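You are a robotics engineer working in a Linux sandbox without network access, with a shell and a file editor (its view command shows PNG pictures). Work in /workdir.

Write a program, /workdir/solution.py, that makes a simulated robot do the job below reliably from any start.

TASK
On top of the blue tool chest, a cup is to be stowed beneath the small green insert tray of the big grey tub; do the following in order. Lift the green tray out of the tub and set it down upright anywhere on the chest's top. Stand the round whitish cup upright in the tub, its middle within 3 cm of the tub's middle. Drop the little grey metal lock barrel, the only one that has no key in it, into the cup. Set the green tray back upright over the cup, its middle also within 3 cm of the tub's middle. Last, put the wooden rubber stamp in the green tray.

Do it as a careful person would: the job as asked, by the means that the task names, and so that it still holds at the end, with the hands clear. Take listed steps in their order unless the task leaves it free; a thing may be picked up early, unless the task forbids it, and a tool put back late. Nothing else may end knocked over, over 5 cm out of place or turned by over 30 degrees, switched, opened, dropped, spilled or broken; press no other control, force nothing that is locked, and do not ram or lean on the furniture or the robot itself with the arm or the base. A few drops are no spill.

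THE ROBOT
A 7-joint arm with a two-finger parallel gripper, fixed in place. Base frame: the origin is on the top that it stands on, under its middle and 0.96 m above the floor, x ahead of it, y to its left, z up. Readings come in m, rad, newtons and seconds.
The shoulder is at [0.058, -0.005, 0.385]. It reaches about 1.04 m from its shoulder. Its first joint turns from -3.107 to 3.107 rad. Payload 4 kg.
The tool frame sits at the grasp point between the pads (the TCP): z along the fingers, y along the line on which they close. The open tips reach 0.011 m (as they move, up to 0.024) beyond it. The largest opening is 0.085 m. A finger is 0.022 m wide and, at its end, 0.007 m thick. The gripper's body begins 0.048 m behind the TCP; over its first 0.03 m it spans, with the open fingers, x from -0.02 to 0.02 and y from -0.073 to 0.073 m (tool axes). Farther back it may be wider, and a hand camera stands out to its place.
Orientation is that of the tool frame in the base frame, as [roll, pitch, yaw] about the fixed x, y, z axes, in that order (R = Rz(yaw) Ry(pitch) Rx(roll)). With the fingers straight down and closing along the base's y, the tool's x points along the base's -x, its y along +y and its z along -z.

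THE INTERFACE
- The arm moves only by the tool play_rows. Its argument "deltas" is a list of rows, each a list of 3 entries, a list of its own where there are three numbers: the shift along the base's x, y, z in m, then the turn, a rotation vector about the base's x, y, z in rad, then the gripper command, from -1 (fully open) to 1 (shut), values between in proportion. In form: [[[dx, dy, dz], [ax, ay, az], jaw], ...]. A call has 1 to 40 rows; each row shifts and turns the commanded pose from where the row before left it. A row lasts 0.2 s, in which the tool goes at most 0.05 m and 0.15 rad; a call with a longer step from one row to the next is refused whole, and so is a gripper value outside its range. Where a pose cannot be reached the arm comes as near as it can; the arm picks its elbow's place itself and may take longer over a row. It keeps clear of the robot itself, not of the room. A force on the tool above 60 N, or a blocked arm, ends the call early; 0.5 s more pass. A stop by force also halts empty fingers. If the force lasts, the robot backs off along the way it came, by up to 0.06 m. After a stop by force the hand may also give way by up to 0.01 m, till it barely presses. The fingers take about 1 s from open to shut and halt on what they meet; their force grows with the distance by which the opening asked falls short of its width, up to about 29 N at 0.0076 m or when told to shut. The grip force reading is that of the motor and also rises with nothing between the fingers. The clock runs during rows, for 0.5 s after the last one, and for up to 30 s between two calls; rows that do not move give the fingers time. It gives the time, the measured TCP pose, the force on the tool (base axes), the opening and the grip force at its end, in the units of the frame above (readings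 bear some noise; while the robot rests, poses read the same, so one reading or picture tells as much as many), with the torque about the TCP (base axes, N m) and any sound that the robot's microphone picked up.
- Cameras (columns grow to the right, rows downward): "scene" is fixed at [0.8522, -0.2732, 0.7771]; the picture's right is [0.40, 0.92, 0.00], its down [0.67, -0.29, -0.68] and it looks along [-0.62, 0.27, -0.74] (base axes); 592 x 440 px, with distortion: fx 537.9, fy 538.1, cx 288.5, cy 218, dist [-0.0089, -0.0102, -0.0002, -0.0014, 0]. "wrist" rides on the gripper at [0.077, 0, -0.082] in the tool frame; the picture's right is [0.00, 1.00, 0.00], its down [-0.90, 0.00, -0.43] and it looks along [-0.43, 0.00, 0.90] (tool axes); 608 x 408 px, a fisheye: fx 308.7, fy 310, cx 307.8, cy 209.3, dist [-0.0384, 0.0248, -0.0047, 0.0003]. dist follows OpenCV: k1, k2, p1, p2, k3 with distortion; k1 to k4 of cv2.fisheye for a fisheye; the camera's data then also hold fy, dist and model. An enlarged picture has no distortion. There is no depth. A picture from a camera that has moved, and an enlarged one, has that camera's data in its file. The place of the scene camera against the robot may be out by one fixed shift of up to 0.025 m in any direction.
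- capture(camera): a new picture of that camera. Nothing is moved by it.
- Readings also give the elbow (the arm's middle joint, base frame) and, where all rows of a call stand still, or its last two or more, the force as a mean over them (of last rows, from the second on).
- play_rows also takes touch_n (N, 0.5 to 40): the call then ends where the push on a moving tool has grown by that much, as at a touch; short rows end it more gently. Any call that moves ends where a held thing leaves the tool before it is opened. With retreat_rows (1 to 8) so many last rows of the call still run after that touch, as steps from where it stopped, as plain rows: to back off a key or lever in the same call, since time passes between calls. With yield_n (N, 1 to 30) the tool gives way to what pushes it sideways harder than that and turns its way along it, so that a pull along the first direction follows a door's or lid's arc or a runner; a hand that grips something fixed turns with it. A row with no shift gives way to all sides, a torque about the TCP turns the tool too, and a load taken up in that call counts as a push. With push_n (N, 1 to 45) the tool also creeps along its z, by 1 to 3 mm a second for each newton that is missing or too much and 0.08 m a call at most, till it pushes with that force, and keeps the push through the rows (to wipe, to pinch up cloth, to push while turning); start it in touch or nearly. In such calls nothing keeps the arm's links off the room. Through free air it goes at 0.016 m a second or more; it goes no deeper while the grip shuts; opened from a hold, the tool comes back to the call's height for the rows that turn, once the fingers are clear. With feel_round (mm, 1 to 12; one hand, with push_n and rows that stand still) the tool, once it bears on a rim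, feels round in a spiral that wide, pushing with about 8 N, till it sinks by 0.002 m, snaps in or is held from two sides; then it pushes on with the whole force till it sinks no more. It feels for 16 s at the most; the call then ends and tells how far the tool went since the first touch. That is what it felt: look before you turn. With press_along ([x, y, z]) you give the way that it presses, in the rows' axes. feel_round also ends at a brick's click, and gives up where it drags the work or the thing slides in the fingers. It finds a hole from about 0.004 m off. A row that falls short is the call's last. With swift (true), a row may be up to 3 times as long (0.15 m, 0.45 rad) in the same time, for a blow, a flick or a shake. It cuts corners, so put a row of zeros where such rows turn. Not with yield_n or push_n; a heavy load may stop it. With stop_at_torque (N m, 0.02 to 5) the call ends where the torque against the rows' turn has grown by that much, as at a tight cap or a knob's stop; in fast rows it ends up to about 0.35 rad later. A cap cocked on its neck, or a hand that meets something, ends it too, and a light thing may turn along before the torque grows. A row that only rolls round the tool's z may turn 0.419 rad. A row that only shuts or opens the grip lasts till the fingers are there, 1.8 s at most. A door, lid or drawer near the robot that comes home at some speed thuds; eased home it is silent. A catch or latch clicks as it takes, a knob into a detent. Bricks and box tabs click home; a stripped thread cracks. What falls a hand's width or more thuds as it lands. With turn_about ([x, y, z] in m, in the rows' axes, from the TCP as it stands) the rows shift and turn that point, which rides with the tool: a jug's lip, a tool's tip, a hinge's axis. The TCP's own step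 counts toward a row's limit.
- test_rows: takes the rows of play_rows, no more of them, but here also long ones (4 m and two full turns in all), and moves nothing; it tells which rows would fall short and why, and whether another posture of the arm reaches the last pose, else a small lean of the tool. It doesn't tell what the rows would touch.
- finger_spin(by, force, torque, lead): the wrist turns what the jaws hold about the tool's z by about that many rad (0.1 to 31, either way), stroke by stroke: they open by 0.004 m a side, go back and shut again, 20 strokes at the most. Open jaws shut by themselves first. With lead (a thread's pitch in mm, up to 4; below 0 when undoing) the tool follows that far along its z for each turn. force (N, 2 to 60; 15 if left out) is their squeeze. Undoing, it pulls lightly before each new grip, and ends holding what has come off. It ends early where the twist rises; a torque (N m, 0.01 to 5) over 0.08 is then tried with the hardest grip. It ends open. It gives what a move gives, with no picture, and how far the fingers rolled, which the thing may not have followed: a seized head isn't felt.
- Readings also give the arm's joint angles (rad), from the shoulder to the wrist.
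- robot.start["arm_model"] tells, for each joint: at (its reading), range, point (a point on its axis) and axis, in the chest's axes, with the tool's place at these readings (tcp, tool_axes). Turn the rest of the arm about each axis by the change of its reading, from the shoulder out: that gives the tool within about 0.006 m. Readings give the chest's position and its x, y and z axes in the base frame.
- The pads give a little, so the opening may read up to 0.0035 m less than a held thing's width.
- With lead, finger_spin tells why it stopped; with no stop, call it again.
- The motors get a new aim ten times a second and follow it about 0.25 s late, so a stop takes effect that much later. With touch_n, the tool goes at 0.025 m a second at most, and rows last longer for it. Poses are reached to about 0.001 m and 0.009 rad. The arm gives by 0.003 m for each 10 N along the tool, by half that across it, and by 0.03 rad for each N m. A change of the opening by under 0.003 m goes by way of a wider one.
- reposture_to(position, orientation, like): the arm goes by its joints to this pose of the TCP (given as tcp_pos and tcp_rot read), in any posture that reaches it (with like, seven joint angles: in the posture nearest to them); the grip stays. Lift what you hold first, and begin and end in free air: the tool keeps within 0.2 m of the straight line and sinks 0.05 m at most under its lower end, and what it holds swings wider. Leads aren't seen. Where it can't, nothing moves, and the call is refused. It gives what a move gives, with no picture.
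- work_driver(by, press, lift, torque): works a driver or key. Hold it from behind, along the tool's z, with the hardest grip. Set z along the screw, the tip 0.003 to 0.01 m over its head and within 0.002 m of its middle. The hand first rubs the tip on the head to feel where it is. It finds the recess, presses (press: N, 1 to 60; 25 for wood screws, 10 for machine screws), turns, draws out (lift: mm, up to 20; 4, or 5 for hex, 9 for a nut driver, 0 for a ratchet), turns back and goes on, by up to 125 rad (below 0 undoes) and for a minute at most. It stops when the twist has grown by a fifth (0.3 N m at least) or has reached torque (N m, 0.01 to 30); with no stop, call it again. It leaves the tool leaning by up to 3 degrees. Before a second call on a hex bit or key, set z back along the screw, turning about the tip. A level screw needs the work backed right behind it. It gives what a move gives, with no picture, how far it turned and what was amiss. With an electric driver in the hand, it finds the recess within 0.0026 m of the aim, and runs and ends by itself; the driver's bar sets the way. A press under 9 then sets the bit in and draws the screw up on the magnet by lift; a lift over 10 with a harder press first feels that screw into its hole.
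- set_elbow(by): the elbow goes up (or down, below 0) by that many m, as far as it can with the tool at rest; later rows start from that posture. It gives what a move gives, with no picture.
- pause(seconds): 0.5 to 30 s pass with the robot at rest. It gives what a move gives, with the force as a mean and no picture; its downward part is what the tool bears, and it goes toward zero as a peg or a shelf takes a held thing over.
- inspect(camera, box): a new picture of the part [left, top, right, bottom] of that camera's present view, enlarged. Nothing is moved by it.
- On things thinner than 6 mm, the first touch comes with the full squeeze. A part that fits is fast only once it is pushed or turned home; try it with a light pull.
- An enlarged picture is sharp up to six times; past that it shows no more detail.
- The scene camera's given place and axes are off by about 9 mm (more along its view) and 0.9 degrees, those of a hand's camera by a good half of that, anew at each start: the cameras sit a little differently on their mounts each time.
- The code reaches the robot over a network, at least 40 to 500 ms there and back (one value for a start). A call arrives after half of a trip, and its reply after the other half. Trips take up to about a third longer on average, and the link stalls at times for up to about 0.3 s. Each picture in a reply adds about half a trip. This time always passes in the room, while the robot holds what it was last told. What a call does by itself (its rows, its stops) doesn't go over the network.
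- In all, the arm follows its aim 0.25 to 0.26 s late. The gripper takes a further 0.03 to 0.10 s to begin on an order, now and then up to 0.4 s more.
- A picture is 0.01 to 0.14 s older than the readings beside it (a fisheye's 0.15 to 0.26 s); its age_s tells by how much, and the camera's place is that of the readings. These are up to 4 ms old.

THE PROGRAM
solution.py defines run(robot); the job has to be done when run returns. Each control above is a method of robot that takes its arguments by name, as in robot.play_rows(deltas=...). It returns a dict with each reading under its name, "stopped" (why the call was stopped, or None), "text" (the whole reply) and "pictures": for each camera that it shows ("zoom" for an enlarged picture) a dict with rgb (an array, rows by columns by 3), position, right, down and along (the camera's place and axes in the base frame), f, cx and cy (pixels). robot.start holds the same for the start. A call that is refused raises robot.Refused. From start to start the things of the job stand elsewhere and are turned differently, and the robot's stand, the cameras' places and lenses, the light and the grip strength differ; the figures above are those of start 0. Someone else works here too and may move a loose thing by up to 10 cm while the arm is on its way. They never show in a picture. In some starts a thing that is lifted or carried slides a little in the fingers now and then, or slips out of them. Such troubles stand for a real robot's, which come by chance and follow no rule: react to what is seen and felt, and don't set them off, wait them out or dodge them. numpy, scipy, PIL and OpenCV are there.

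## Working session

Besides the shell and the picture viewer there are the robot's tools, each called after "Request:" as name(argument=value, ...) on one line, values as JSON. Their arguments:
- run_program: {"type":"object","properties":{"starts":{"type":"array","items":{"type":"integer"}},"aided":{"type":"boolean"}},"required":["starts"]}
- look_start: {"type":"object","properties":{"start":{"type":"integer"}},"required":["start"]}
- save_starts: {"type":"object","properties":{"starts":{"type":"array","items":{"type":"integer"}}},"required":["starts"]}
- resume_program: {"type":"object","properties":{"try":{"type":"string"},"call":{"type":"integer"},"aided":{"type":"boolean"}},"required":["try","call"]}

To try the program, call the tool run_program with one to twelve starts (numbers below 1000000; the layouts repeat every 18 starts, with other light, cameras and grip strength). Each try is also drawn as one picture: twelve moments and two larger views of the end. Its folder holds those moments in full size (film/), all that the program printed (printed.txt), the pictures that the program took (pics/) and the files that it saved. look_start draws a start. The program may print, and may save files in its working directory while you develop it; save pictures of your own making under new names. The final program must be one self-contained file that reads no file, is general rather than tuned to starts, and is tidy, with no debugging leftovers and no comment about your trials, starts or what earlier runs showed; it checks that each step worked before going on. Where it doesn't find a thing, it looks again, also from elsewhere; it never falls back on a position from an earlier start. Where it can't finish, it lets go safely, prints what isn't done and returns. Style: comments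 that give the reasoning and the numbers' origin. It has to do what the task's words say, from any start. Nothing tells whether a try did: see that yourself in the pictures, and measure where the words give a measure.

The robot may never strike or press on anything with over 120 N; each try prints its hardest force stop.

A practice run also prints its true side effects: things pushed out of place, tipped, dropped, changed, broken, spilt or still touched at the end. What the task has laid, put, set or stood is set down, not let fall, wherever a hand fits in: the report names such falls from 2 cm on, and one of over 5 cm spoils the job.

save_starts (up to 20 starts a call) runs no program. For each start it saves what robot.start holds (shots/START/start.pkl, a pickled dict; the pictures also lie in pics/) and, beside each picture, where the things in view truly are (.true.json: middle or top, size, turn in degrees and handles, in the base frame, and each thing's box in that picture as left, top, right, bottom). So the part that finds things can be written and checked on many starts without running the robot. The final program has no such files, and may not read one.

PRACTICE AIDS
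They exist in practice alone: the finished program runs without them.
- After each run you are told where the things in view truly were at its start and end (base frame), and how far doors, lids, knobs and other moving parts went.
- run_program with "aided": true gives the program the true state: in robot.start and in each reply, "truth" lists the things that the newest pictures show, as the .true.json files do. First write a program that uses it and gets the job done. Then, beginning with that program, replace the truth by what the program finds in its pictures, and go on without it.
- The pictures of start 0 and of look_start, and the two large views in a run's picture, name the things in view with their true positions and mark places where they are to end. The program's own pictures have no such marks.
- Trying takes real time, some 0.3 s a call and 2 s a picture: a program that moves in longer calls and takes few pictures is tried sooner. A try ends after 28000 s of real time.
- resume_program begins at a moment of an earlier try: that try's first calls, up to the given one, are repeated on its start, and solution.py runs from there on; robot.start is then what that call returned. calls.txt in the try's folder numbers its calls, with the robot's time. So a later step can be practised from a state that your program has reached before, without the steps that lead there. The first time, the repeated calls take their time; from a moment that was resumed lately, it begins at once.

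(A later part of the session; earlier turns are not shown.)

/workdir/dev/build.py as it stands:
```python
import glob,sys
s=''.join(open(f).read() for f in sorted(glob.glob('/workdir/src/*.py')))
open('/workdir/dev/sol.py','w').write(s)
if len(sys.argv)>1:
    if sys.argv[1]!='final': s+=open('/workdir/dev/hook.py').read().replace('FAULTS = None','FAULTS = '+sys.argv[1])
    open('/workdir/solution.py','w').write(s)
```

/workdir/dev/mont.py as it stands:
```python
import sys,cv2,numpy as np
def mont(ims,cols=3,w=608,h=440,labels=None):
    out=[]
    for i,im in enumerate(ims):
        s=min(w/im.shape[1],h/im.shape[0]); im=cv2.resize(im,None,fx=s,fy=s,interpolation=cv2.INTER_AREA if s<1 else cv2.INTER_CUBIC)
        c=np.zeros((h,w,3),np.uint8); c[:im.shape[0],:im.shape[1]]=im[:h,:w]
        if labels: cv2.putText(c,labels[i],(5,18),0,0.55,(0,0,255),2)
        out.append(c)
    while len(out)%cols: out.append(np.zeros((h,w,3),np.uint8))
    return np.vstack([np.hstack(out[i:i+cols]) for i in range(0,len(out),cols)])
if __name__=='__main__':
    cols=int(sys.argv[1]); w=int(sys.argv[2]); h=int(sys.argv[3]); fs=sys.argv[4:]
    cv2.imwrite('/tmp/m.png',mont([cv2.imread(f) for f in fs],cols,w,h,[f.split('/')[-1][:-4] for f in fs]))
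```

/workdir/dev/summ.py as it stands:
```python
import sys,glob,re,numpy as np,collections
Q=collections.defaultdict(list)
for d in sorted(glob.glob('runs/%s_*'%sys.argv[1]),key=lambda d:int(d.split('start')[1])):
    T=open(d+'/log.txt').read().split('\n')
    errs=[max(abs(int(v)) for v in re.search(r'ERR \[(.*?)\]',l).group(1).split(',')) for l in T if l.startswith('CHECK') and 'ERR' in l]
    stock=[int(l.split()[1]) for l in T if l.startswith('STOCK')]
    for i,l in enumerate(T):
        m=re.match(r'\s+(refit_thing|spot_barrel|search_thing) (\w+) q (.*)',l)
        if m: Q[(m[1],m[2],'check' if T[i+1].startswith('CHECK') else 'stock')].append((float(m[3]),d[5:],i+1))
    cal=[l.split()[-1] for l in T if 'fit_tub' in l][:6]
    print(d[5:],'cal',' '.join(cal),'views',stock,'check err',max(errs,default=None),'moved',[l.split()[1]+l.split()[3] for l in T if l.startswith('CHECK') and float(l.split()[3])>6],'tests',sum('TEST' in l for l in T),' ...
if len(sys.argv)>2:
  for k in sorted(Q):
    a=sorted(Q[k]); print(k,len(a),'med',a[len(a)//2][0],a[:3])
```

Request:
run_program(starts=[32,33,34,35,36,37,38,39,40,41,42,43])

```text
start 32: the program ran to its end; ended at 233 s after 84 calls; force stops 0; side effects: none; picture: runs/026_start32/film.png
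truly, at the start (base frame, m): parts tray middle [0.395, 0.01, 0.022], turned 180.0 degrees; tool chest top top [0.23, -0.09, 0.0], turned 180.0 degrees; spare pot middle [0.48, -0.16, 0.03], turned 180.0 degrees; key tote top [0.395, 0.01, 0.004], turned -90.0 degrees; torn-seal barrel middle [0.267, -0.271, 0.006], turned 177.0 degrees; rubber stamp middle [0.521, -0.254, 0.039], turned -10.0 degrees
truly, at the end (base frame, m): parts tray middle [0.394, 0.016, 0.082], turned -180.0 degrees; tool chest top top [0.23, -0.09, 0.0], turned 180.0 degrees; spare pot middle [0.394, 0.012, 0.034], turned 145.0 degrees; rubber stamp middle [0.396, 0.014, 0.107], turned 34.0 degrees; key tote middle [0.395, 0.01, 0.05], turned -90.0 degrees; top tool chest drawer middle [0.23, 0.009, -0.088], slid to 0.0 (shut 0.0, open 0.375)
truly, parts that move: top tool chest drawer slides from 0 (shut) to 375 (open) mm: 0 at the start, 0 to 0 on the way, 0 at the end; grease pump slides from 0 (shut) to 22 (open) mm: -0 at the start, -0 to -0 on the way, -0 at the end
Done: the cup with the barrel is under the tray, and the stamp is in the tray.

start 33: the program ran to its end; ended at 230 s after 83 calls; force stops 0; side effects: none; picture: runs/026_start33/film.png
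truly, at the start (base frame, m): parts tray middle [0.395, 0.01, 0.022], turned 180.0 degrees; tool chest top top [0.23, -0.09, 0.0], turned 180.0 degrees; spare pot middle [0.493, -0.173, 0.03], turned 126.0 degrees; key tote top [0.395, 0.01, 0.004], turned -90.0 degrees; torn-seal barrel middle [0.267, -0.271, 0.006], turned 177.0 degrees; rubber stamp middle [0.527, -0.277, 0.039], turned 109.0 degrees; key tote middle [0.395, 0.01, 0.05], turned -90.0 degrees
truly, at the end (base frame, m): parts tray middle [0.395, 0.012, 0.082], turned -180.0 degrees; tool chest top top [0.23, -0.09, 0.0], turned 180.0 degrees; spare pot middle [0.394, 0.01, 0.034], turned 137.0 degrees; rubber stamp middle [0.395, 0.009, 0.107], turned 150.0 degrees; key tote middle [0.395, 0.01, 0.05], turned -90.0 degrees
truly, parts that move: top tool chest drawer slides from 0 (shut) to 375 (open) mm: 0 at the start, 0 to 0 on the way, 0 at the end; grease pump slides from 0 (shut) to 22 (open) mm: -0 at the start, -0 to -0 on the way, -0 at the end
Done: the cup with the barrel is under the tray, and the stamp is in the tray.

start 34: the program ran to its end; ended at 246 s after 84 calls; force stops 0; side effects: none; picture: runs/026_start34/film.png
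truly, at the start (base frame, m): parts tray middle [0.395, 0.06, 0.022], turned 180.0 degrees; tool chest top top [0.23, -0.04, 0.0], turned 180.0 degrees; spare pot middle [0.489, -0.117, 0.03], turned 72.0 degrees; key tote top [0.395, 0.06, 0.004], turned -90.0 degrees; torn-seal barrel middle [0.267, -0.221, 0.006], turned 177.0 degrees; rubber stamp middle [0.523, -0.23, 0.039], turned 89.0 degrees; key tote middle [0.395, 0.06, 0.05], turned -90.0 degrees
truly, at the end (base frame, m): parts tray middle [0.393, 0.06, 0.082], turned 0.0 degrees; tool chest top top [0.23, -0.04, 0.0], turned 180.0 degrees; spare pot middle [0.394, 0.059, 0.034], turned 147.0 degrees; rubber stamp middle [0.393, 0.059, 0.107], turned 119.0 degrees; key tote middle [0.395, 0.06, 0.05], turned -90.0 degrees
truly, parts that move: top tool chest drawer slides from 0 (shut) to 375 (open) mm: 0 at the start, 0 to 0 on the way, 0 at the end; grease pump slides from 0 (shut) to 22 (open) mm: -0 at the start, -0 to -0 on the way, -0 at the end
Done: the cup with the barrel is under the tray, and the stamp is in the tray.

start 35: the program ran to its end; ended at 233 s after 84 calls; force stops 0; side effects: none; picture: runs/026_start35/film.png
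truly, at the start (base frame, m): parts tray middle [0.395, 0.06, 0.022], turned 180.0 degrees; tool chest top top [0.23, -0.04, 0.0], turned 180.0 degrees; spare pot middle [0.521, -0.116, 0.03], turned -1.0 degrees; key tote top [0.395, 0.06, 0.004], turned -90.0 degrees; torn-seal barrel middle [0.267, -0.221, 0.006], turned 177.0 degrees; rubber stamp middle [0.456, -0.231, 0.039], turned -31.0 degrees; key tote middle [0.395, 0.06, 0.05], turned -90.0 degrees
truly, at the end (base frame, m): parts tray middle [0.393, 0.062, 0.082], turned -180.0 degrees; tool chest top top [0.23, -0.04, 0.0], turned 180.0 degrees; spare pot middle [0.394, 0.059, 0.034], turned 68.0 degrees; rubber stamp middle [0.394, 0.061, 0.107], turned -1.0 degrees; key tote middle [0.395, 0.06, 0.05], turned -90.0 degrees; top tool chest drawer middle [0.23, 0.059, -0.088], slid to 0.0 (shut 0.0, open 0.375)
truly, parts that move: top tool chest drawer slides from 0 (shut) to 375 (open) mm: 0 at the start, 0 to 0 on the way, 0 at the end; second tool chest drawer slides from 0 (shut) to 375 (open) mm: 0 at the start, 0 to 0 on the way, 0 at the end; third tool chest drawer slides from 0 (shut) to 375 (open) mm: 0 at the start, 0 to 0 on the way, 0 at the end; grease pump slides from 0 (shut) to 22 (open) mm: -0 at the start, -0 to -0 on the way, -0 at the end
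Done: the cup with the barrel is under the tray, and the stamp is in the tray.

start 36: the program ran to its end; ended at 265 s after 102 calls; force stops 0; side effects: none; picture: runs/026_start36/film.png
truly, at the start (base frame, m): parts tray middle [0.395, 0.06, 0.022], turned 180.0 degrees; tool chest top top [0.23, -0.04, 0.0], turned 180.0 degrees; spare pot middle [0.48, -0.11, 0.03], turned 180.0 degrees; key tote top [0.395, 0.06, 0.004], turned -90.0 degrees; torn-seal barrel middle [0.267, -0.221, 0.006], turned 177.0 degrees; rubber stamp middle [0.527, -0.197, 0.039], turned -163.0 degrees; key tote middle [0.395, 0.06, 0.05], turned -90.0 degrees
truly, at the end (base frame, m): parts tray middle [0.394, 0.059, 0.082], turned 0.0 degrees; tool chest top top [0.23, -0.04, 0.0], turned 180.0 degrees; spare pot middle [0.394, 0.058, 0.034], turned -111.0 degrees; rubber stamp middle [0.394, 0.06, 0.107], turned -118.0 degrees; key tote middle [0.395, 0.06, 0.05], turned -90.0 degrees; top tool chest drawer middle [0.23, 0.059, -0.088], slid to 0.0 (shut 0.0, open 0.375)
truly, parts that move: top tool chest drawer slides from 0 (shut) to 375 (open) mm: 0 at the start, 0 to 0 on the way, 0 at the end; second tool chest drawer slides from 0 (shut) to 375 (open) mm: 0 at the start, 0 to 0 on the way, 0 at the end; third tool chest drawer slides from 0 (shut) to 375 (open) mm: 0 at the start, 0 to 0 on the way, 0 at the end; grease pump slides from 0 (shut) to 22 (open) mm: -0 at the start, -0 to -0 on the way, -0 at the end; fourth tool chest drawer slides from 0 (shut) to 375 (open) mm: 0 at the start, 0 to 0 on the way, 0 at the end
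That did not work: it is no longer where it was seen.
Done: the cup with the barrel is under the tray, and the stamp is in the tray.

start 37: the program ran to its end; ended at 225 s after 84 calls; force stops 0; side effects: none; picture: runs/026_start37/film.png
truly, at the start (base frame, m): parts tray middle [0.395, 0.06, 0.022], turned 180.0 degrees; tool chest top top [0.23, -0.04, 0.0], turned 180.0 degrees; spare pot middle [0.48, -0.11, 0.03], turned 180.0 degrees; key tote top [0.395, 0.06, 0.004], turned -90.0 degrees; torn-seal barrel middle [0.267, -0.221, 0.006], turned 177.0 degrees; rubber stamp middle [0.465, -0.201, 0.039], turned 73.0 degrees
truly, at the end (base frame, m): parts tray middle [0.396, 0.06, 0.082], turned -180.0 degrees; tool chest top top [0.23, -0.04, 0.0], turned 180.0 degrees; spare pot middle [0.396, 0.059, 0.034], turned -144.0 degrees; rubber stamp middle [0.389, 0.058, 0.107], turned 126.0 degrees; key tote middle [0.395, 0.06, 0.05], turned -90.0 degrees; top tool chest drawer middle [0.23, 0.059, -0.088], slid to 0.0 (shut 0.0, open 0.375)
truly, parts that move: top tool chest drawer slides from 0 (shut) to 375 (open) mm: 0 at the start, 0 to 0 on the way, 0 at the end; grease pump slides from 0 (shut) to 22 (open) mm: -0 at the start, -0 to -0 on the way, -0 at the end
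Done: the cup with the barrel is under the tray, and the stamp is in the tray.

start 38: the program ran to its end; ended at 243 s after 83 calls; force stops 0; side effects: none; picture: runs/026_start38/film.png
truly, at the start (base frame, m): parts tray middle [0.395, 0.06, 0.022], turned 180.0 degrees; tool chest top top [0.23, -0.04, 0.0], turned 180.0 degrees; spare pot middle [0.48, -0.11, 0.03], turned 180.0 degrees; key tote top [0.395, 0.06, 0.004], turned -90.0 degrees; torn-seal barrel middle [0.267, -0.221, 0.006], turned 177.0 degrees; rubber stamp middle [0.522, -0.207, 0.039], turned -106.0 degrees; key tote middle [0.395, 0.06, 0.05], turned -90.0 degrees
truly, at the end (base frame, m): parts tray middle [0.397, 0.059, 0.082], turned -180.0 degrees; tool chest top top [0.23, -0.04, 0.0], turned 180.0 degrees; spare pot middle [0.396, 0.058, 0.034], turned -106.0 degrees; rubber stamp middle [0.394, 0.057, 0.107], turned -58.0 degrees; key tote middle [0.395, 0.06, 0.05], turned -90.0 degrees; top tool chest drawer middle [0.23, 0.059, -0.088], slid to 0.0 (shut 0.0, open 0.375)
truly, parts that move: top tool chest drawer slides from 0 (shut) to 375 (open) mm: 0 at the start, 0 to 0 on the way, 0 at the end; second tool chest drawer slides from 0 (shut) to 375 (open) mm: 0 at the start, 0 to 0 on the way, 0 at the end; third tool chest drawer slides from 0 (shut) to 375 (open) mm: 0 at the start, 0 to 0 on the way, 0 at the end; grease pump slides from 0 (shut) to 22 (open) mm: -0 at the start, -0 to -0 on the way, -0 at the end
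Done: the cup with the barrel is under the tray, and the stamp is in the tray.

start 39: the program ran to its end; ended at 272 s after 97 calls; force stops 0; side effects: none; picture: runs/026_start39/film.png
truly, at the start (base frame, m): parts tray middle [0.395, 0.01, 0.022], turned 180.0 degrees; tool chest top top [0.23, -0.09, 0.0], turned 180.0 degrees; spare pot middle [0.48, -0.16, 0.03], turned 180.0 degrees; key tote top [0.395, 0.01, 0.004], turned -90.0 degrees; torn-seal barrel middle [0.267, -0.271, 0.006], turned 177.0 degrees; rubber stamp middle [0.469, -0.283, 0.039], turned 153.0 degrees; key tote middle [0.395, 0.01, 0.05], turned -90.0 degrees
truly, at the end (base frame, m): parts tray middle [0.395, 0.012, 0.082], turned 180.0 degrees; tool chest top top [0.23, -0.09, 0.0], turned 180.0 degrees; spare pot middle [0.396, 0.007, 0.034], turned -134.0 degrees; rubber stamp middle [0.393, 0.007, 0.107], turned 180.0 degrees; key tote middle [0.395, 0.01, 0.05], turned -90.0 degrees
truly, parts that move: top tool chest drawer slides from 0 (shut) to 375 (open) mm: 0 at the start, 0 to 0 on the way, 0 at the end; grease pump slides from 0 (shut) to 22 (open) mm: -0 at the start, -0 to -0 on the way, -0 at the end
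That did not work: it is no longer where it was seen.
Done: the cup with the barrel is under the tray, and the stamp is in the tray.

start 40: the program ran to its end; ended at 267 s after 97 calls; force stops 0; side effects: none; picture: runs/026_start40/film.png
truly, at the start (base frame, m): parts tray middle [0.395, 0.06, 0.022], turned 180.0 degrees; tool chest top top [0.23, -0.04, 0.0], turned 180.0 degrees; spare pot middle [0.48, -0.11, 0.03], turned 180.0 degrees; key tote top [0.395, 0.06, 0.004], turned -90.0 degrees; torn-seal barrel middle [0.267, -0.221, 0.006], turned 177.0 degrees; rubber stamp middle [0.471, -0.216, 0.039], turned -161.0 degrees; key tote middle [0.395, 0.06, 0.05], turned -90.0 degrees
truly, at the end (base frame, m): parts tray middle [0.398, 0.062, 0.082], turned -180.0 degrees; tool chest top top [0.23, -0.04, 0.0], turned 180.0 degrees; spare pot middle [0.397, 0.06, 0.034], turned -126.0 degrees; rubber stamp middle [0.397, 0.059, 0.107], turned -120.0 degrees; key tote middle [0.395, 0.06, 0.05], turned -90.0 degrees
truly, parts that move: top tool chest drawer slides from 0 (shut) to 375 (open) mm: 0 at the start, 0 to 0 on the way, 0 at the end; second tool chest drawer slides from 0 (shut) to 375 (open) mm: 0 at the start, 0 to 0 on the way, 0 at the end; third tool chest drawer slides from 0 (shut) to 375 (open) mm: 0 at the start, 0 to 0 on the way, 0 at the end; grease pump slides from 0 (shut) to 22 (open) mm: -0 at the start, -0 to -0 on the way, -0 at the end
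That did not work: it is no longer where it was seen.
Done: the cup with the barrel is under the tray, and the stamp is in the tray.

start 41: the program ran to its end; ended at 235 s after 83 calls; force stops 0; side effects: none; picture: runs/026_start41/film.png
truly, at the start (base frame, m): parts tray middle [0.395, 0.06, 0.022], turned 180.0 degrees; tool chest top top [0.23, -0.04, 0.0], turned 180.0 degrees; spare pot middle [0.52, -0.118, 0.03], turned -10.0 degrees; key tote top [0.395, 0.06, 0.004], turned -90.0 degrees; torn-seal barrel middle [0.267, -0.221, 0.006], turned 177.0 degrees; rubber stamp middle [0.522, -0.198, 0.039], turned 8.0 degrees; key tote middle [0.395, 0.06, 0.05], turned -90.0 degrees
truly, at the end (base frame, m): parts tray middle [0.401, 0.059, 0.082], turned 180.0 degrees; tool chest top top [0.23, -0.04, 0.0], turned 180.0 degrees; spare pot middle [0.399, 0.057, 0.034], turned 14.0 degrees; rubber stamp middle [0.398, 0.059, 0.107], turned 22.0 degrees; key tote middle [0.395, 0.06, 0.05], turned -90.0 degrees
truly, parts that move: top tool chest drawer slides from 0 (shut) to 375 (open) mm: 0 at the start, 0 to 0 on the way, 0 at the end; grease pump slides from 0 (shut) to 22 (open) mm: -0 at the start, -0 to -0 on the way, -0 at the end
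Done: the cup with the barrel is under the tray, and the stamp is in the tray.

start 42: the program ran to its end; ended at 288 s after 100 calls; force stops 0; side effects: none; picture: runs/026_start42/film.png
truly, at the start (base frame, m): parts tray middle [0.395, 0.11, 0.022], turned 180.0 degrees; tool chest top top [0.23, 0.01, 0.0], turned 180.0 degrees; spare pot middle [0.48, -0.06, 0.03], turned 180.0 degrees; key tote top [0.395, 0.11, 0.004], turned -90.0 degrees; torn-seal barrel middle [0.267, -0.171, 0.006], turned 177.0 degrees; rubber stamp middle [0.465, -0.174, 0.039], turned 128.0 degrees; key tote middle [0.395, 0.11, 0.05], turned -90.0 degrees
truly, at the end (base frame, m): parts tray middle [0.398, 0.11, 0.082], turned -180.0 degrees; tool chest top top [0.23, 0.01, 0.0], turned 180.0 degrees; spare pot middle [0.397, 0.112, 0.034], turned -131.0 degrees; rubber stamp middle [0.397, 0.111, 0.107], turned -179.0 degrees; key tote middle [0.395, 0.111, 0.05], turned -90.0 degrees; top tool chest drawer middle [0.23, 0.109, -0.088], slid to 0.0 (shut 0.0, open 0.375)
truly, parts that move: top tool chest drawer slides from 0 (shut) to 375 (open) mm: 0 at the start, 0 to 0 on the way, 0 at the end; second tool chest drawer slides from 0 (shut) to 375 (open) mm: 0 at the start, 0 to 0 on the way, 0 at the end; third tool chest drawer slides from 0 (shut) to 375 (open) mm: 0 at the start, 0 to 0 on the way, 0 at the end; grease pump slides from 0 (shut) to 22 (open) mm: -0 at the start, -0 to -0 on the way, -0 at the end
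That did not work: it slipped from the fingers.
Done: the cup with the barrel is under the tray, and the stamp is in the tray.

start 43: the program ran to its end; ended at 230 s after 83 calls; force stops 0; side effects: none; picture: runs/026_start43/film.png
truly, at the start (base frame, m): parts tray middle [0.395, 0.06, 0.022], turned 180.0 degrees; tool chest top top [0.23, -0.04, 0.0], turned 180.0 degrees; spare pot middle [0.48, -0.11, 0.03], turned 180.0 degrees; key tote top [0.395, 0.06, 0.004], turned -90.0 degrees; torn-seal barrel middle [0.267, -0.221, 0.006], turned 177.0 degrees; rubber stamp middle [0.513, -0.202, 0.039], turned 59.0 degrees; key tote middle [0.395, 0.06, 0.05], turned -90.0 degrees
truly, at the end (base frame, m): parts tray middle [0.394, 0.062, 0.082], turned -180.0 degrees; tool chest top top [0.23, -0.04, 0.0], turned 180.0 degrees; spare pot middle [0.395, 0.06, 0.034], turned -104.0 degrees; rubber stamp middle [0.393, 0.06, 0.107], turned 91.0 degrees; key tote middle [0.395, 0.06, 0.05], turned -90.0 degrees
truly, parts that move: top tool chest drawer slides from 0 (shut) to 375 (open) mm: 0 at the start, 0 to 0 on the way, 0 at the end; grease pump slides from 0 (shut) to 22 (open) mm: -0 at the start, -0 to -0 on the way, -0 at the end
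Done: the cup with the barrel is under the tray, and the stamp is in the tray.
```

```bash
cd /workdir && export OMP_NUM_THREADS=1 && python3 dev/summ.py 026 q | cut -c1-260; for s in 36 39 40 42; do echo == $s; grep -B9 -A14 "PRINT That" runs/026_start$s/log.txt | grep -v "fit_tub\|  tub " | cut -c1-200; done; ls runs/026_start42 runs/026_start42/pics | head -60
```

```text
026_start32 cal 0.86 0.86 0.86 0.86 0.50 0.93 views [4, 2, 2, 2, 2, 2] check err None moved [] tests 0 thud 0
026_start33 cal 0.87 0.87 0.87 0.57 0.50 0.96 views [4, 2, 2, 2, 2, 2] check err None moved [] tests 0 thud 0
026_start34 cal 1.00 0.99 0.99 0.96 0.99 0.99 views [4, 2, 2, 2, 2, 2] check err None moved [] tests 0 thud 0
026_start35 cal 1.00 0.99 0.98 0.97 0.97 0.97 views [4, 2, 2, 2, 2, 2] check err None moved [] tests 0 thud 0
026_start36 cal 1.00 0.98 0.98 0.98 0.96 0.95 views [4, 2, 4, 2, 2, 2, 2, 2] check err None moved [] tests 0 thud 0
026_start37 cal 0.98 0.98 1.00 0.98 1.00 0.99 views [4, 2, 2, 2, 2, 2] check err None moved [] tests 0 thud 0
026_start38 cal 1.00 0.99 0.99 0.97 0.98 0.98 views [4, 2, 2, 2, 2, 2] check err None moved [] tests 0 thud 0
026_start39 cal 0.84 0.84 0.49 0.84 0.49 0.95 views [4, 2, 2, 4, 2, 2, 2, 2] check err None moved [] tests 0 thud 0
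026_start40 cal 0.99 1.00 1.00 0.97 0.98 0.97 views [4, 2, 2, 4, 2, 2, 2, 2] check err None moved [] tests 0 thud 0
026_start41 cal 1.00 0.99 0.99 0.96 0.99 0.98 views [4, 2, 2, 2, 2, 2] check err None moved [] tests 0 thud 0
026_start42 cal 0.97 0.97 0.98 0.97 0.98 0.98 views [4, 2, 2, 4, 2, 2, 2, 2] check err None moved [] tests 0 thud 1
026_start43 cal 1.00 0.99 0.99 0.97 0.98 0.99 views [4, 2, 2, 2, 2, 2] check err None moved [] tests 0 thud 0
('refit_thing', 'cup', 'check') 28 med 0.95 [(0.73, '026_start33', 69), (0.9, '026_start33', 65), (0.92, '026_start32', 70)]
('refit_thing', 'cup', 'stock') 60 med 0.96 [(0.01, '026_start39', 69), (0.02, '026_start40', 65), (0.04, '026_start39', 78)]
('refit_thing', 'stamp', 'check') 25 med 0.93 [(0.83, '026_start32', 161), (0.86, '026_start41', 156), (0.89, '026_start39', 203)]
('refit_thing', 'stamp', 'stock') 80 med 0.95 [(0.77, '026_start42', 98), (0.79, '026_start42', 81), (0.83, '026_start41', 16)]
('refit_thing', 'tray', 'check') 49 med 0.98 [(0.88, '026_start32', 128), (0.88, '026_start36', 80), (0.88, '026_start42', 176)]
('refit_thing', 'tray', 'stock') 83 med 0.9 [(0.42, '026_start42', 160), (0.49, '026_start36', 43), (0.51, '026_start36', 35)]
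('search_thing', 'cup', 'stock') 15 med 0.94 [(0.78, '026_start42', 80), (0.91, '026_start34', 15), (0.93, '026_start32', 20)]
('search_thing', 'stamp', 'stock') 14 med 0.93 [(0.77, '026_start42', 99), (0.79, '026_start42', 82), (0.83, '026_start41', 17)]
('search_thing', 'tray', 'stock') 14 med 1.0 [(0.88, '026_start42', 162), (1.0, '026_start32', 18), (1.0, '026_start33', 17)]
('spot_barrel', 'chest', 'check') 24 med 0.57 [(0.55, '026_start36', 143), (0.55, '026_start37', 97), (0.55, '026_start40', 139)]
('spot_barrel', 'chest', 'stock') 44 med 0.67 [(0.62, '026_start32', 86), (0.63, '026_start32', 55), (0.63, '026_start36', 128)]
('spot_barrel', 'cup', 'stock') 12 med 0.51 [(0.39, '026_start39', 159), (0.49, '026_start37', 113), (0.5, '026_start32', 117)]
('spot_barrel', 'tray', 'stock') 3 med 0.19 [(0.18, '026_start42', 132), (0.19, '026_start42', 51), (0.19, '026_start42', 84)]
('spot_barrel', 'tub', 'stock') 2 med 0.26 [(0.15, '026_start36', 65), (0.26, '026_start36', 49)]
== 36
PRINT Step: set the tray down on the chest.
PLAN tray aside 0.3s grip [0.46, 0.06, 0.035] yaw 90 tilt 180 open 0.03 cost 0.44 goal [0.29, -0.13, 0.017] yaw 0 tilt 0 tool [0.358, -0.13, 0.031] yaw 90 tilt 173
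  [11] t34.0 rows 10 tcp [0.4601, 0.0611, 0.1497] [3.141, -0.002, 1.571] w 0.0294 F [-0.5, 0.3, 0.2]  
  [12] picture 4
    refit_thing tray q 1.00
CHECK tray moved 1.4 [0.395, 0.06, 0.022] yaw 0 tilt 0 
  [13] t38.9 rows 21 T tcp [0.4599, 0.061, 0.0742] [3.141, -0.002, 1.571] w 0.0294 F [-0.6, 0.0, 0.3]  
  [14] picture 5
    refit_thing tray q 0.51
PRINT That did not work: it is no longer where it was seen.
  [15] t40.9 rows 6 tcp [0.4601, 0.0599, 0.1502] [3.14, -0.002, 1.573] w 0.0294 F [-0.2, -0.4, -1.4]  
  [16] t43.2 rows 9 tcp [0.3931, 0.0333, 0.2789] [-3.138, 0.004, 1.573] w 0.0853 F [0.1, 0.3, -0.2]  
  [17] picture 6
  [18] t49.3 rows 27 tcp [0.3936, -0.1385, 0.2795] [3.141, 0.003, -1.58] w 0.0853 F [0.1, -0.4, 0.9]  
  [19] picture 7
    refit_thing tray q 0.49
    refit_thing tray q 1.00
    search_thing tray q 1.00
    refit_thing cup q 0.94
    refit_thing stamp q 0.92
    spot_barrel chest q 0.66
    spot_barrel tub q 0.26
STOCK 2 views 0.9s found ['barrel', 'cup', 'stamp', 'tray'] chest
== 39
PRINT Step: stand the cup in the tub.
PLAN cup into_tub 0.2s grip [0.444, -0.17, 0.054] yaw -77 tilt 180 open 0.03 cost 0.09 goal [0.396, 0.008, 0.034] yaw 15 tilt 0 tool [0.362, -0.011, 0.058] yaw -60 tilt 180
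  [25] t83.2 rows 26 tcp [0.4438, -0.169, 0.1498] [-3.133, 0.003, -1.335] w 0.0302 F [-0.2, 0.3, -0.5]  
  [26] picture 8
    refit_thing cup q 0.95
CHECK cup moved 0.8 [0.481, -0.161, 0.03] yaw -2 tilt 0 
  [27] t87.6 rows 16 T tcp [0.4442, -0.172, 0.0959] [-3.14, -0.002, -1.344] w 0.0302 F [-0.1, 0.2, -0.4]  
  [28] picture 9
    refit_thing cup q 0.01
PRINT That did not work: it is no longer where it was seen.
  [29] t89.5 rows 4 tcp [0.4437, -0.1713, 0.1555] [3.14, 0.003, -1.342] w 0.0302 F [-0.1, 0.8, 0.5]  
  [30] t92.0 rows 9 tcp [0.3962, -0.19, 0.2794] [3.137, -0.005, -1.572] w 0.0854 F [0.1, -0.5, 0.3]  
  [31] picture 10
  [32] t98.5 rows 27 tcp [0.3966, -0.0201, 0.2807] [-3.142, 0.007, 1.564] w 0.0854 F [-0.2, -0.1, 0.8]  
  [33] picture 11
    refit_thing tray q 0.83
    refit_thing cup q 0.04
    refit_thing cup q 0.96
    search_thing cup q 0.96
    refit_thing stamp q 0.96
    spot_barrel chest q 0.68
STOCK 2 views 0.7s found ['barrel', 'cup', 'stamp', 'tray'] chest
== 40
PRINT Step: stand the cup in the tub.
PLAN cup into_tub 0.2s grip [0.499, -0.145, 0.054] yaw 27 tilt 180 open 0.03 cost 0.08 goal [0.396, 0.059, 0.034] yaw 30 tilt 0 tool [0.43, 0.04, 0.058] yaw 60 tilt 180
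  [25] t76.2 rows 15 tcp [0.4987, -0.1453, 0.1487] [3.142, -0.002, 0.471] w 0.0302 F [0.0, -0.5, 0.1]  
  [26] picture 8
    refit_thing cup q 0.96
CHECK cup moved 1.9 [0.481, -0.111, 0.03] yaw -1 tilt 0 
  [27] t80.5 rows 16 T tcp [0.4992, -0.1444, 0.0956] [3.142, -0.002, 0.473] w 0.03 F [0.2, 0.1, 0.5]  
  [28] picture 9
    refit_thing cup q 0.02
PRINT That did not work: it is no longer where it was seen.
  [29] t82.3 rows 4 tcp [0.4999, -0.1444, 0.1559] [3.142, -0.003, 0.473] w 0.0305 F [0.1, -0.3, -0.2]  
  [30] t88.1 rows 21 tcp [0.397, -0.1388, 0.2801] [3.141, 0.005, -1.562] w 0.0852 F [0.1, 0.0, 0.6]  
  [31] picture 10
  [32] t94.5 rows 27 tcp [0.397, 0.0309, 0.2807] [3.138, 0.002, 1.576] w 0.0852 F [0.2, -0.5, -0.2]  
  [33] picture 11
    refit_thing tray q 0.89
    refit_thing cup q 0.08
    refit_thing cup q 0.97
    search_thing cup q 0.97
    refit_thing stamp q 0.96
    spot_barrel chest q 0.67
STOCK 2 views 0.7s found ['barrel', 'cup', 'stamp', 'tray'] chest
== 42
    refit_thing cup q 0.96
CHECK cup moved 1.6 [0.481, -0.06, 0.03] yaw -28 tilt 0 
  [27] t84.5 rows 16 T tcp [0.4734, -0.0971, 0.0949] [-3.14, 0.0, -0.161] w 0.0295 F [-0.5, 0.5, 0.0]  
  [28] picture 9
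    refit_thing cup q 0.97
CHECK cup moved 2.0 [0.481, -0.06, 0.03] yaw -31 tilt 0 
  [29] t88.2 rows 13 T tcp [0.4746, -0.0983, 0.0537] [-3.138, -0.002, -0.154] w 0.0295 F [-0.6, 0.6, -0.1]  
  [30] t90.9 rows 7 tcp [0.4747, -0.0983, 0.0538] [-3.138, -0.003, -0.154] w 0.0051 F [-0.5, 0.6, 0.0]  
  [31] t94.0 rows 17 tcp [0.4597, 0.0143, 0.1891] [-3.14, -0.002, 0.52] w 0.0 F [-0.6, 1.2, -0.5] stopped in row 12: the held thing left the tool; the commanded pose is now the measured one thud
PRINT That did not work: it slipped from the fingers.
  [32] t95.8 rows 5 tcp [0.4597, 0.0128, 0.2487] [3.142, -0.002, 0.515] w 0.0 F [1.4, 0.5, 0.1]  
  [33] t101.5 rows 19 tcp [0.3955, 0.083, 0.2802] [3.138, 0.002, 1.561] w 0.0847 F [-0.7, -0.6, 0.1]  
  [34] picture 10
  [35] t108.0 rows 27 tcp [0.396, -0.0891, 0.2807] [-3.14, 0.003, -1.569] w 0.0847 F [-0.1, -0.2, -0.5]  
  [36] picture 11
    refit_thing tray q 0.87
    refit_thing cup q 0.44
    search_thing cup q 0.78
    refit_thing stamp q 0.79
    search_thing stamp q 0.79
    spot_barrel chest q 0.66
    spot_barrel tray q 0.19
STOCK 2 views 2.9s found ['barrel', 'cup', 'stamp', 'tray'] chest
runs/026_start42:
calls.txt
film
film.png
log.pkl
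log.txt
pics
printed.txt
solution.py

runs/026_start42/pics:
000_scene.json
000_scene.png
000_wrist.json
000_wrist.png
003_wrist.json
003_wrist.png
005_wrist.json
005_wrist.png
009_wrist.json
009_wrist.png
012_wrist.json
012_wrist.png
016_wrist.json
016_wrist.png
019_wrist.json
019_wrist.png
030_wrist.json
030_wrist.png
033_wrist.json
033_wrist.png
037_wrist.json
037_wrist.png
039_wrist.json
039_wrist.png
048_wrist.json
048_wrist.png
051_wrist.json
051_wrist.png
054_wrist.json
054_wrist.png
056_wrist.json
056_wrist.png
060_wrist.json
060_wrist.png
063_wrist.json
063_wrist.png
073_wrist.json
073_wrist.png
076_wrist.json
076_wrist.png
080_wrist.json
080_wrist.png
082_wrist.json
082_wrist.png
092_wrist.json
092_wrist.png
095_wrist.json
095_wrist.png
098_wrist.json
```

View /workdir/runs/026_start42/film.png

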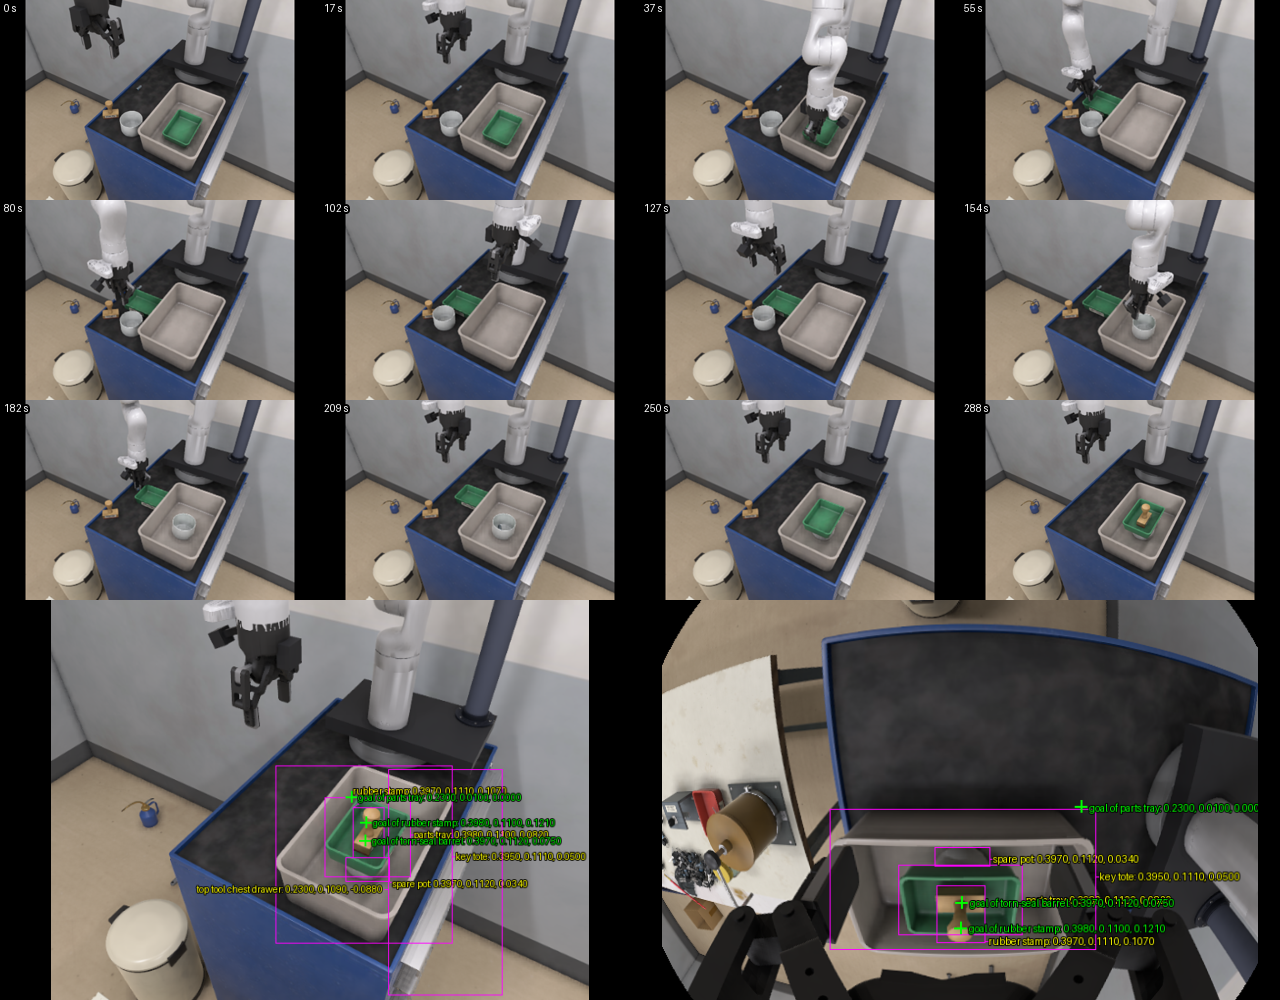

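```bash
cd /workdir && export OMP_NUM_THREADS=1 && cat runs/026_start42/pics/076_wrist.json | head -c 900; echo; cat > dev/cups.py <<'E'
"""Last look into the open cup of each try (needs only pics/), for checking the barrel by eye."""
import sys,glob,json; sys.path.insert(0,'dev')
import cv2,numpy as np
from mont import mont
ims=[];lab=[]
for d in sorted(sum([glob.glob('runs/%s_*'%a) for a in sys.argv[1:]],[]),key=lambda d:int(d.split('start')[1])):
    best=None
    for f in sorted(glob.glob(d+'/pics/*_wrist.json'),key=lambda f:int(f.split('/')[-1].split('_')[0]))[1:]:
        j=json.load(open(f)); j=j.get('camera',j); p=np.array(j['position']); A=np.c_[j['right'],j['down'],j['along']]
        if p[2]<0.34 or abs(p[0]-0.395)>0.03 or A[1,0]**2>0.1 or A[1,2]>0: continue
        c=np.array([p[0],p[1]-0.05,0.04]); l=(c-p)@A; r=np.hypot(*l[:2]); s=np.arctan2(r,l[2])/r*j.get('f',j.get('fx'))
        x,y=int(j['cx']+s*l[0]),int(j['cy']+s*l[1]); im=cv2.imread(f[:-4]+'png')[y-50:y+50,x-55:x+55]
        m=im[35:65,40:70].reshape(-1,3).astype(float); g=np.log(m[:,1]+4)-(np.log(m[:,0]+4)+np.log(m[:,2]+4))/2
        e=im[5:95,5:105].reshape(-1,3).astype(float); ge=np.log(e[:,1]+4)-(np.log(e[:,0]+4)+np.log(e[:,2]+4))/2
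        if np.mean(ge>0.15)<0.15: best=(cv2.resize(im,None,fx=3,fy=3,interpolation=cv2.INTER_CUBIC),f.split('/')[-1][:3])
    ims.append(best[0] if best else np.zeros((300,330,3),np.uint8)); lab.append(d[5:]+' '+(best[1] if best else '-'))
cv2.imwrite('/tmp/m.png',mont(ims,4,275,250,lab))
E
python3 dev/cups.py 026
```

```text
{"position": [0.3968, -0.1625, 0.3629], "right": [-1.0, -0.0021, -0.0028], "down": [-0.0031, 0.9051, 0.4252], "along": [0.0017, 0.4252, -0.9051], "f": 308.7, "cx": 307.8, "cy": 209.3, "fy": 310.0, "dist": [-0.0384, 0.0248, -0.0047, 0.0003], "model": "fisheye", "age_s": 0.202}
```

View /tmp/m.png

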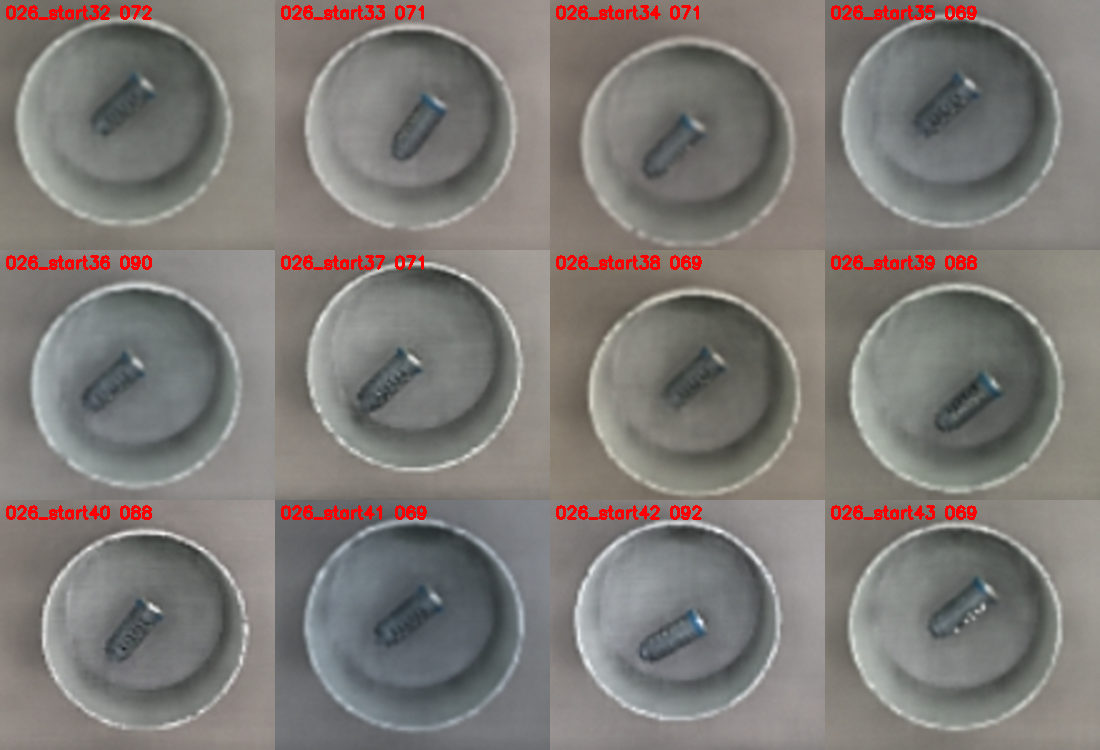

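```bash
cd /workdir && sed -n 150,175p runs/026_start42/log.txt | cut -c1-200; python3 dev/build.py "dict(slip=['tray','stamp'],n=2,move=0,seed=1)"
```

```text
  [62] t184.6 rows 7 tcp [0.2668, -0.1704, 0.0251] [-3.14, -0.002, -0.1] w 0.0136 F [0.9, 0.2, 0.0]  
  [63] t189.8 rows 22 tcp [0.3976, 0.1115, 0.1146] [3.138, -0.004, 0.79] w 0.0136 F [0.1, 0.5, 0.1]  
  [64] t194.1 rows 18 T tcp [0.3974, 0.1143, 0.0522] [-3.141, 0.005, 0.791] w 0.0136 F [-0.3, 0.3, 0.9]  
  [65] t196.5 rows 7 tcp [0.3974, 0.1143, 0.0522] [-3.141, 0.005, 0.791] w 0.0233 F [0.2, -0.1, 0.0]  
  [66] t198.4 rows 6 tcp [0.3975, 0.1158, 0.1497] [-3.141, 0.005, 0.791] w 0.0233 F [-0.4, -0.3, 0.1]  
  [67] t202.3 rows 12 tcp [0.3961, 0.0819, 0.2804] [-3.142, -0.002, 1.562] w 0.0854 F [0.4, -0.5, -0.3]  
  [68] picture 20
  [69] t208.9 rows 27 tcp [0.3956, -0.0875, 0.2816] [-3.136, 0.002, -1.566] w 0.0854 F [0.4, -1.0, 0.8]  
  [70] picture 21
    fit_tub  q 0.99
    refit_thing tray q 0.42
    refit_thing tray q 0.88
    search_thing tray q 0.88
    refit_thing cup q 0.98
    refit_thing stamp q 0.94
    spot_barrel cup q 0.51
STOCK 2 views 0.5s found ['barrel', 'cup', 'stamp', 'tray'] cup
      tub [0.396, 0.111, 0.05] yaw 0 tilt 0 
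      tray [0.306, -0.066, 0.018] yaw 90 tilt 0 
      cup [0.398, 0.113, 0.034] yaw 30 tilt 0 
      stamp [0.465, -0.175, 0.039] yaw 130 tilt 0 
      barrel [0.394, 0.098, 0.015] yaw 30 tilt 90 
PRINT Step: set the tray over the cup.
PLAN tray onto_cup 0.0s grip [0.306, -0.134, 0.031] yaw 0 tilt 173 open 0.03 cost 0.18 goal [0.398, 0.113, 0.082] yaw -180 tilt 0 tool [0.465, 0.113, 0.095] yaw 90 tilt 173
  [72] t215.7 rows 21 tcp [0.3074, -0.1492, 0.1481] [-3.027, -0.002, -0.002] w 0.0303 F [-0.3, -0.2, -0.2]  
  [73] picture 22
```

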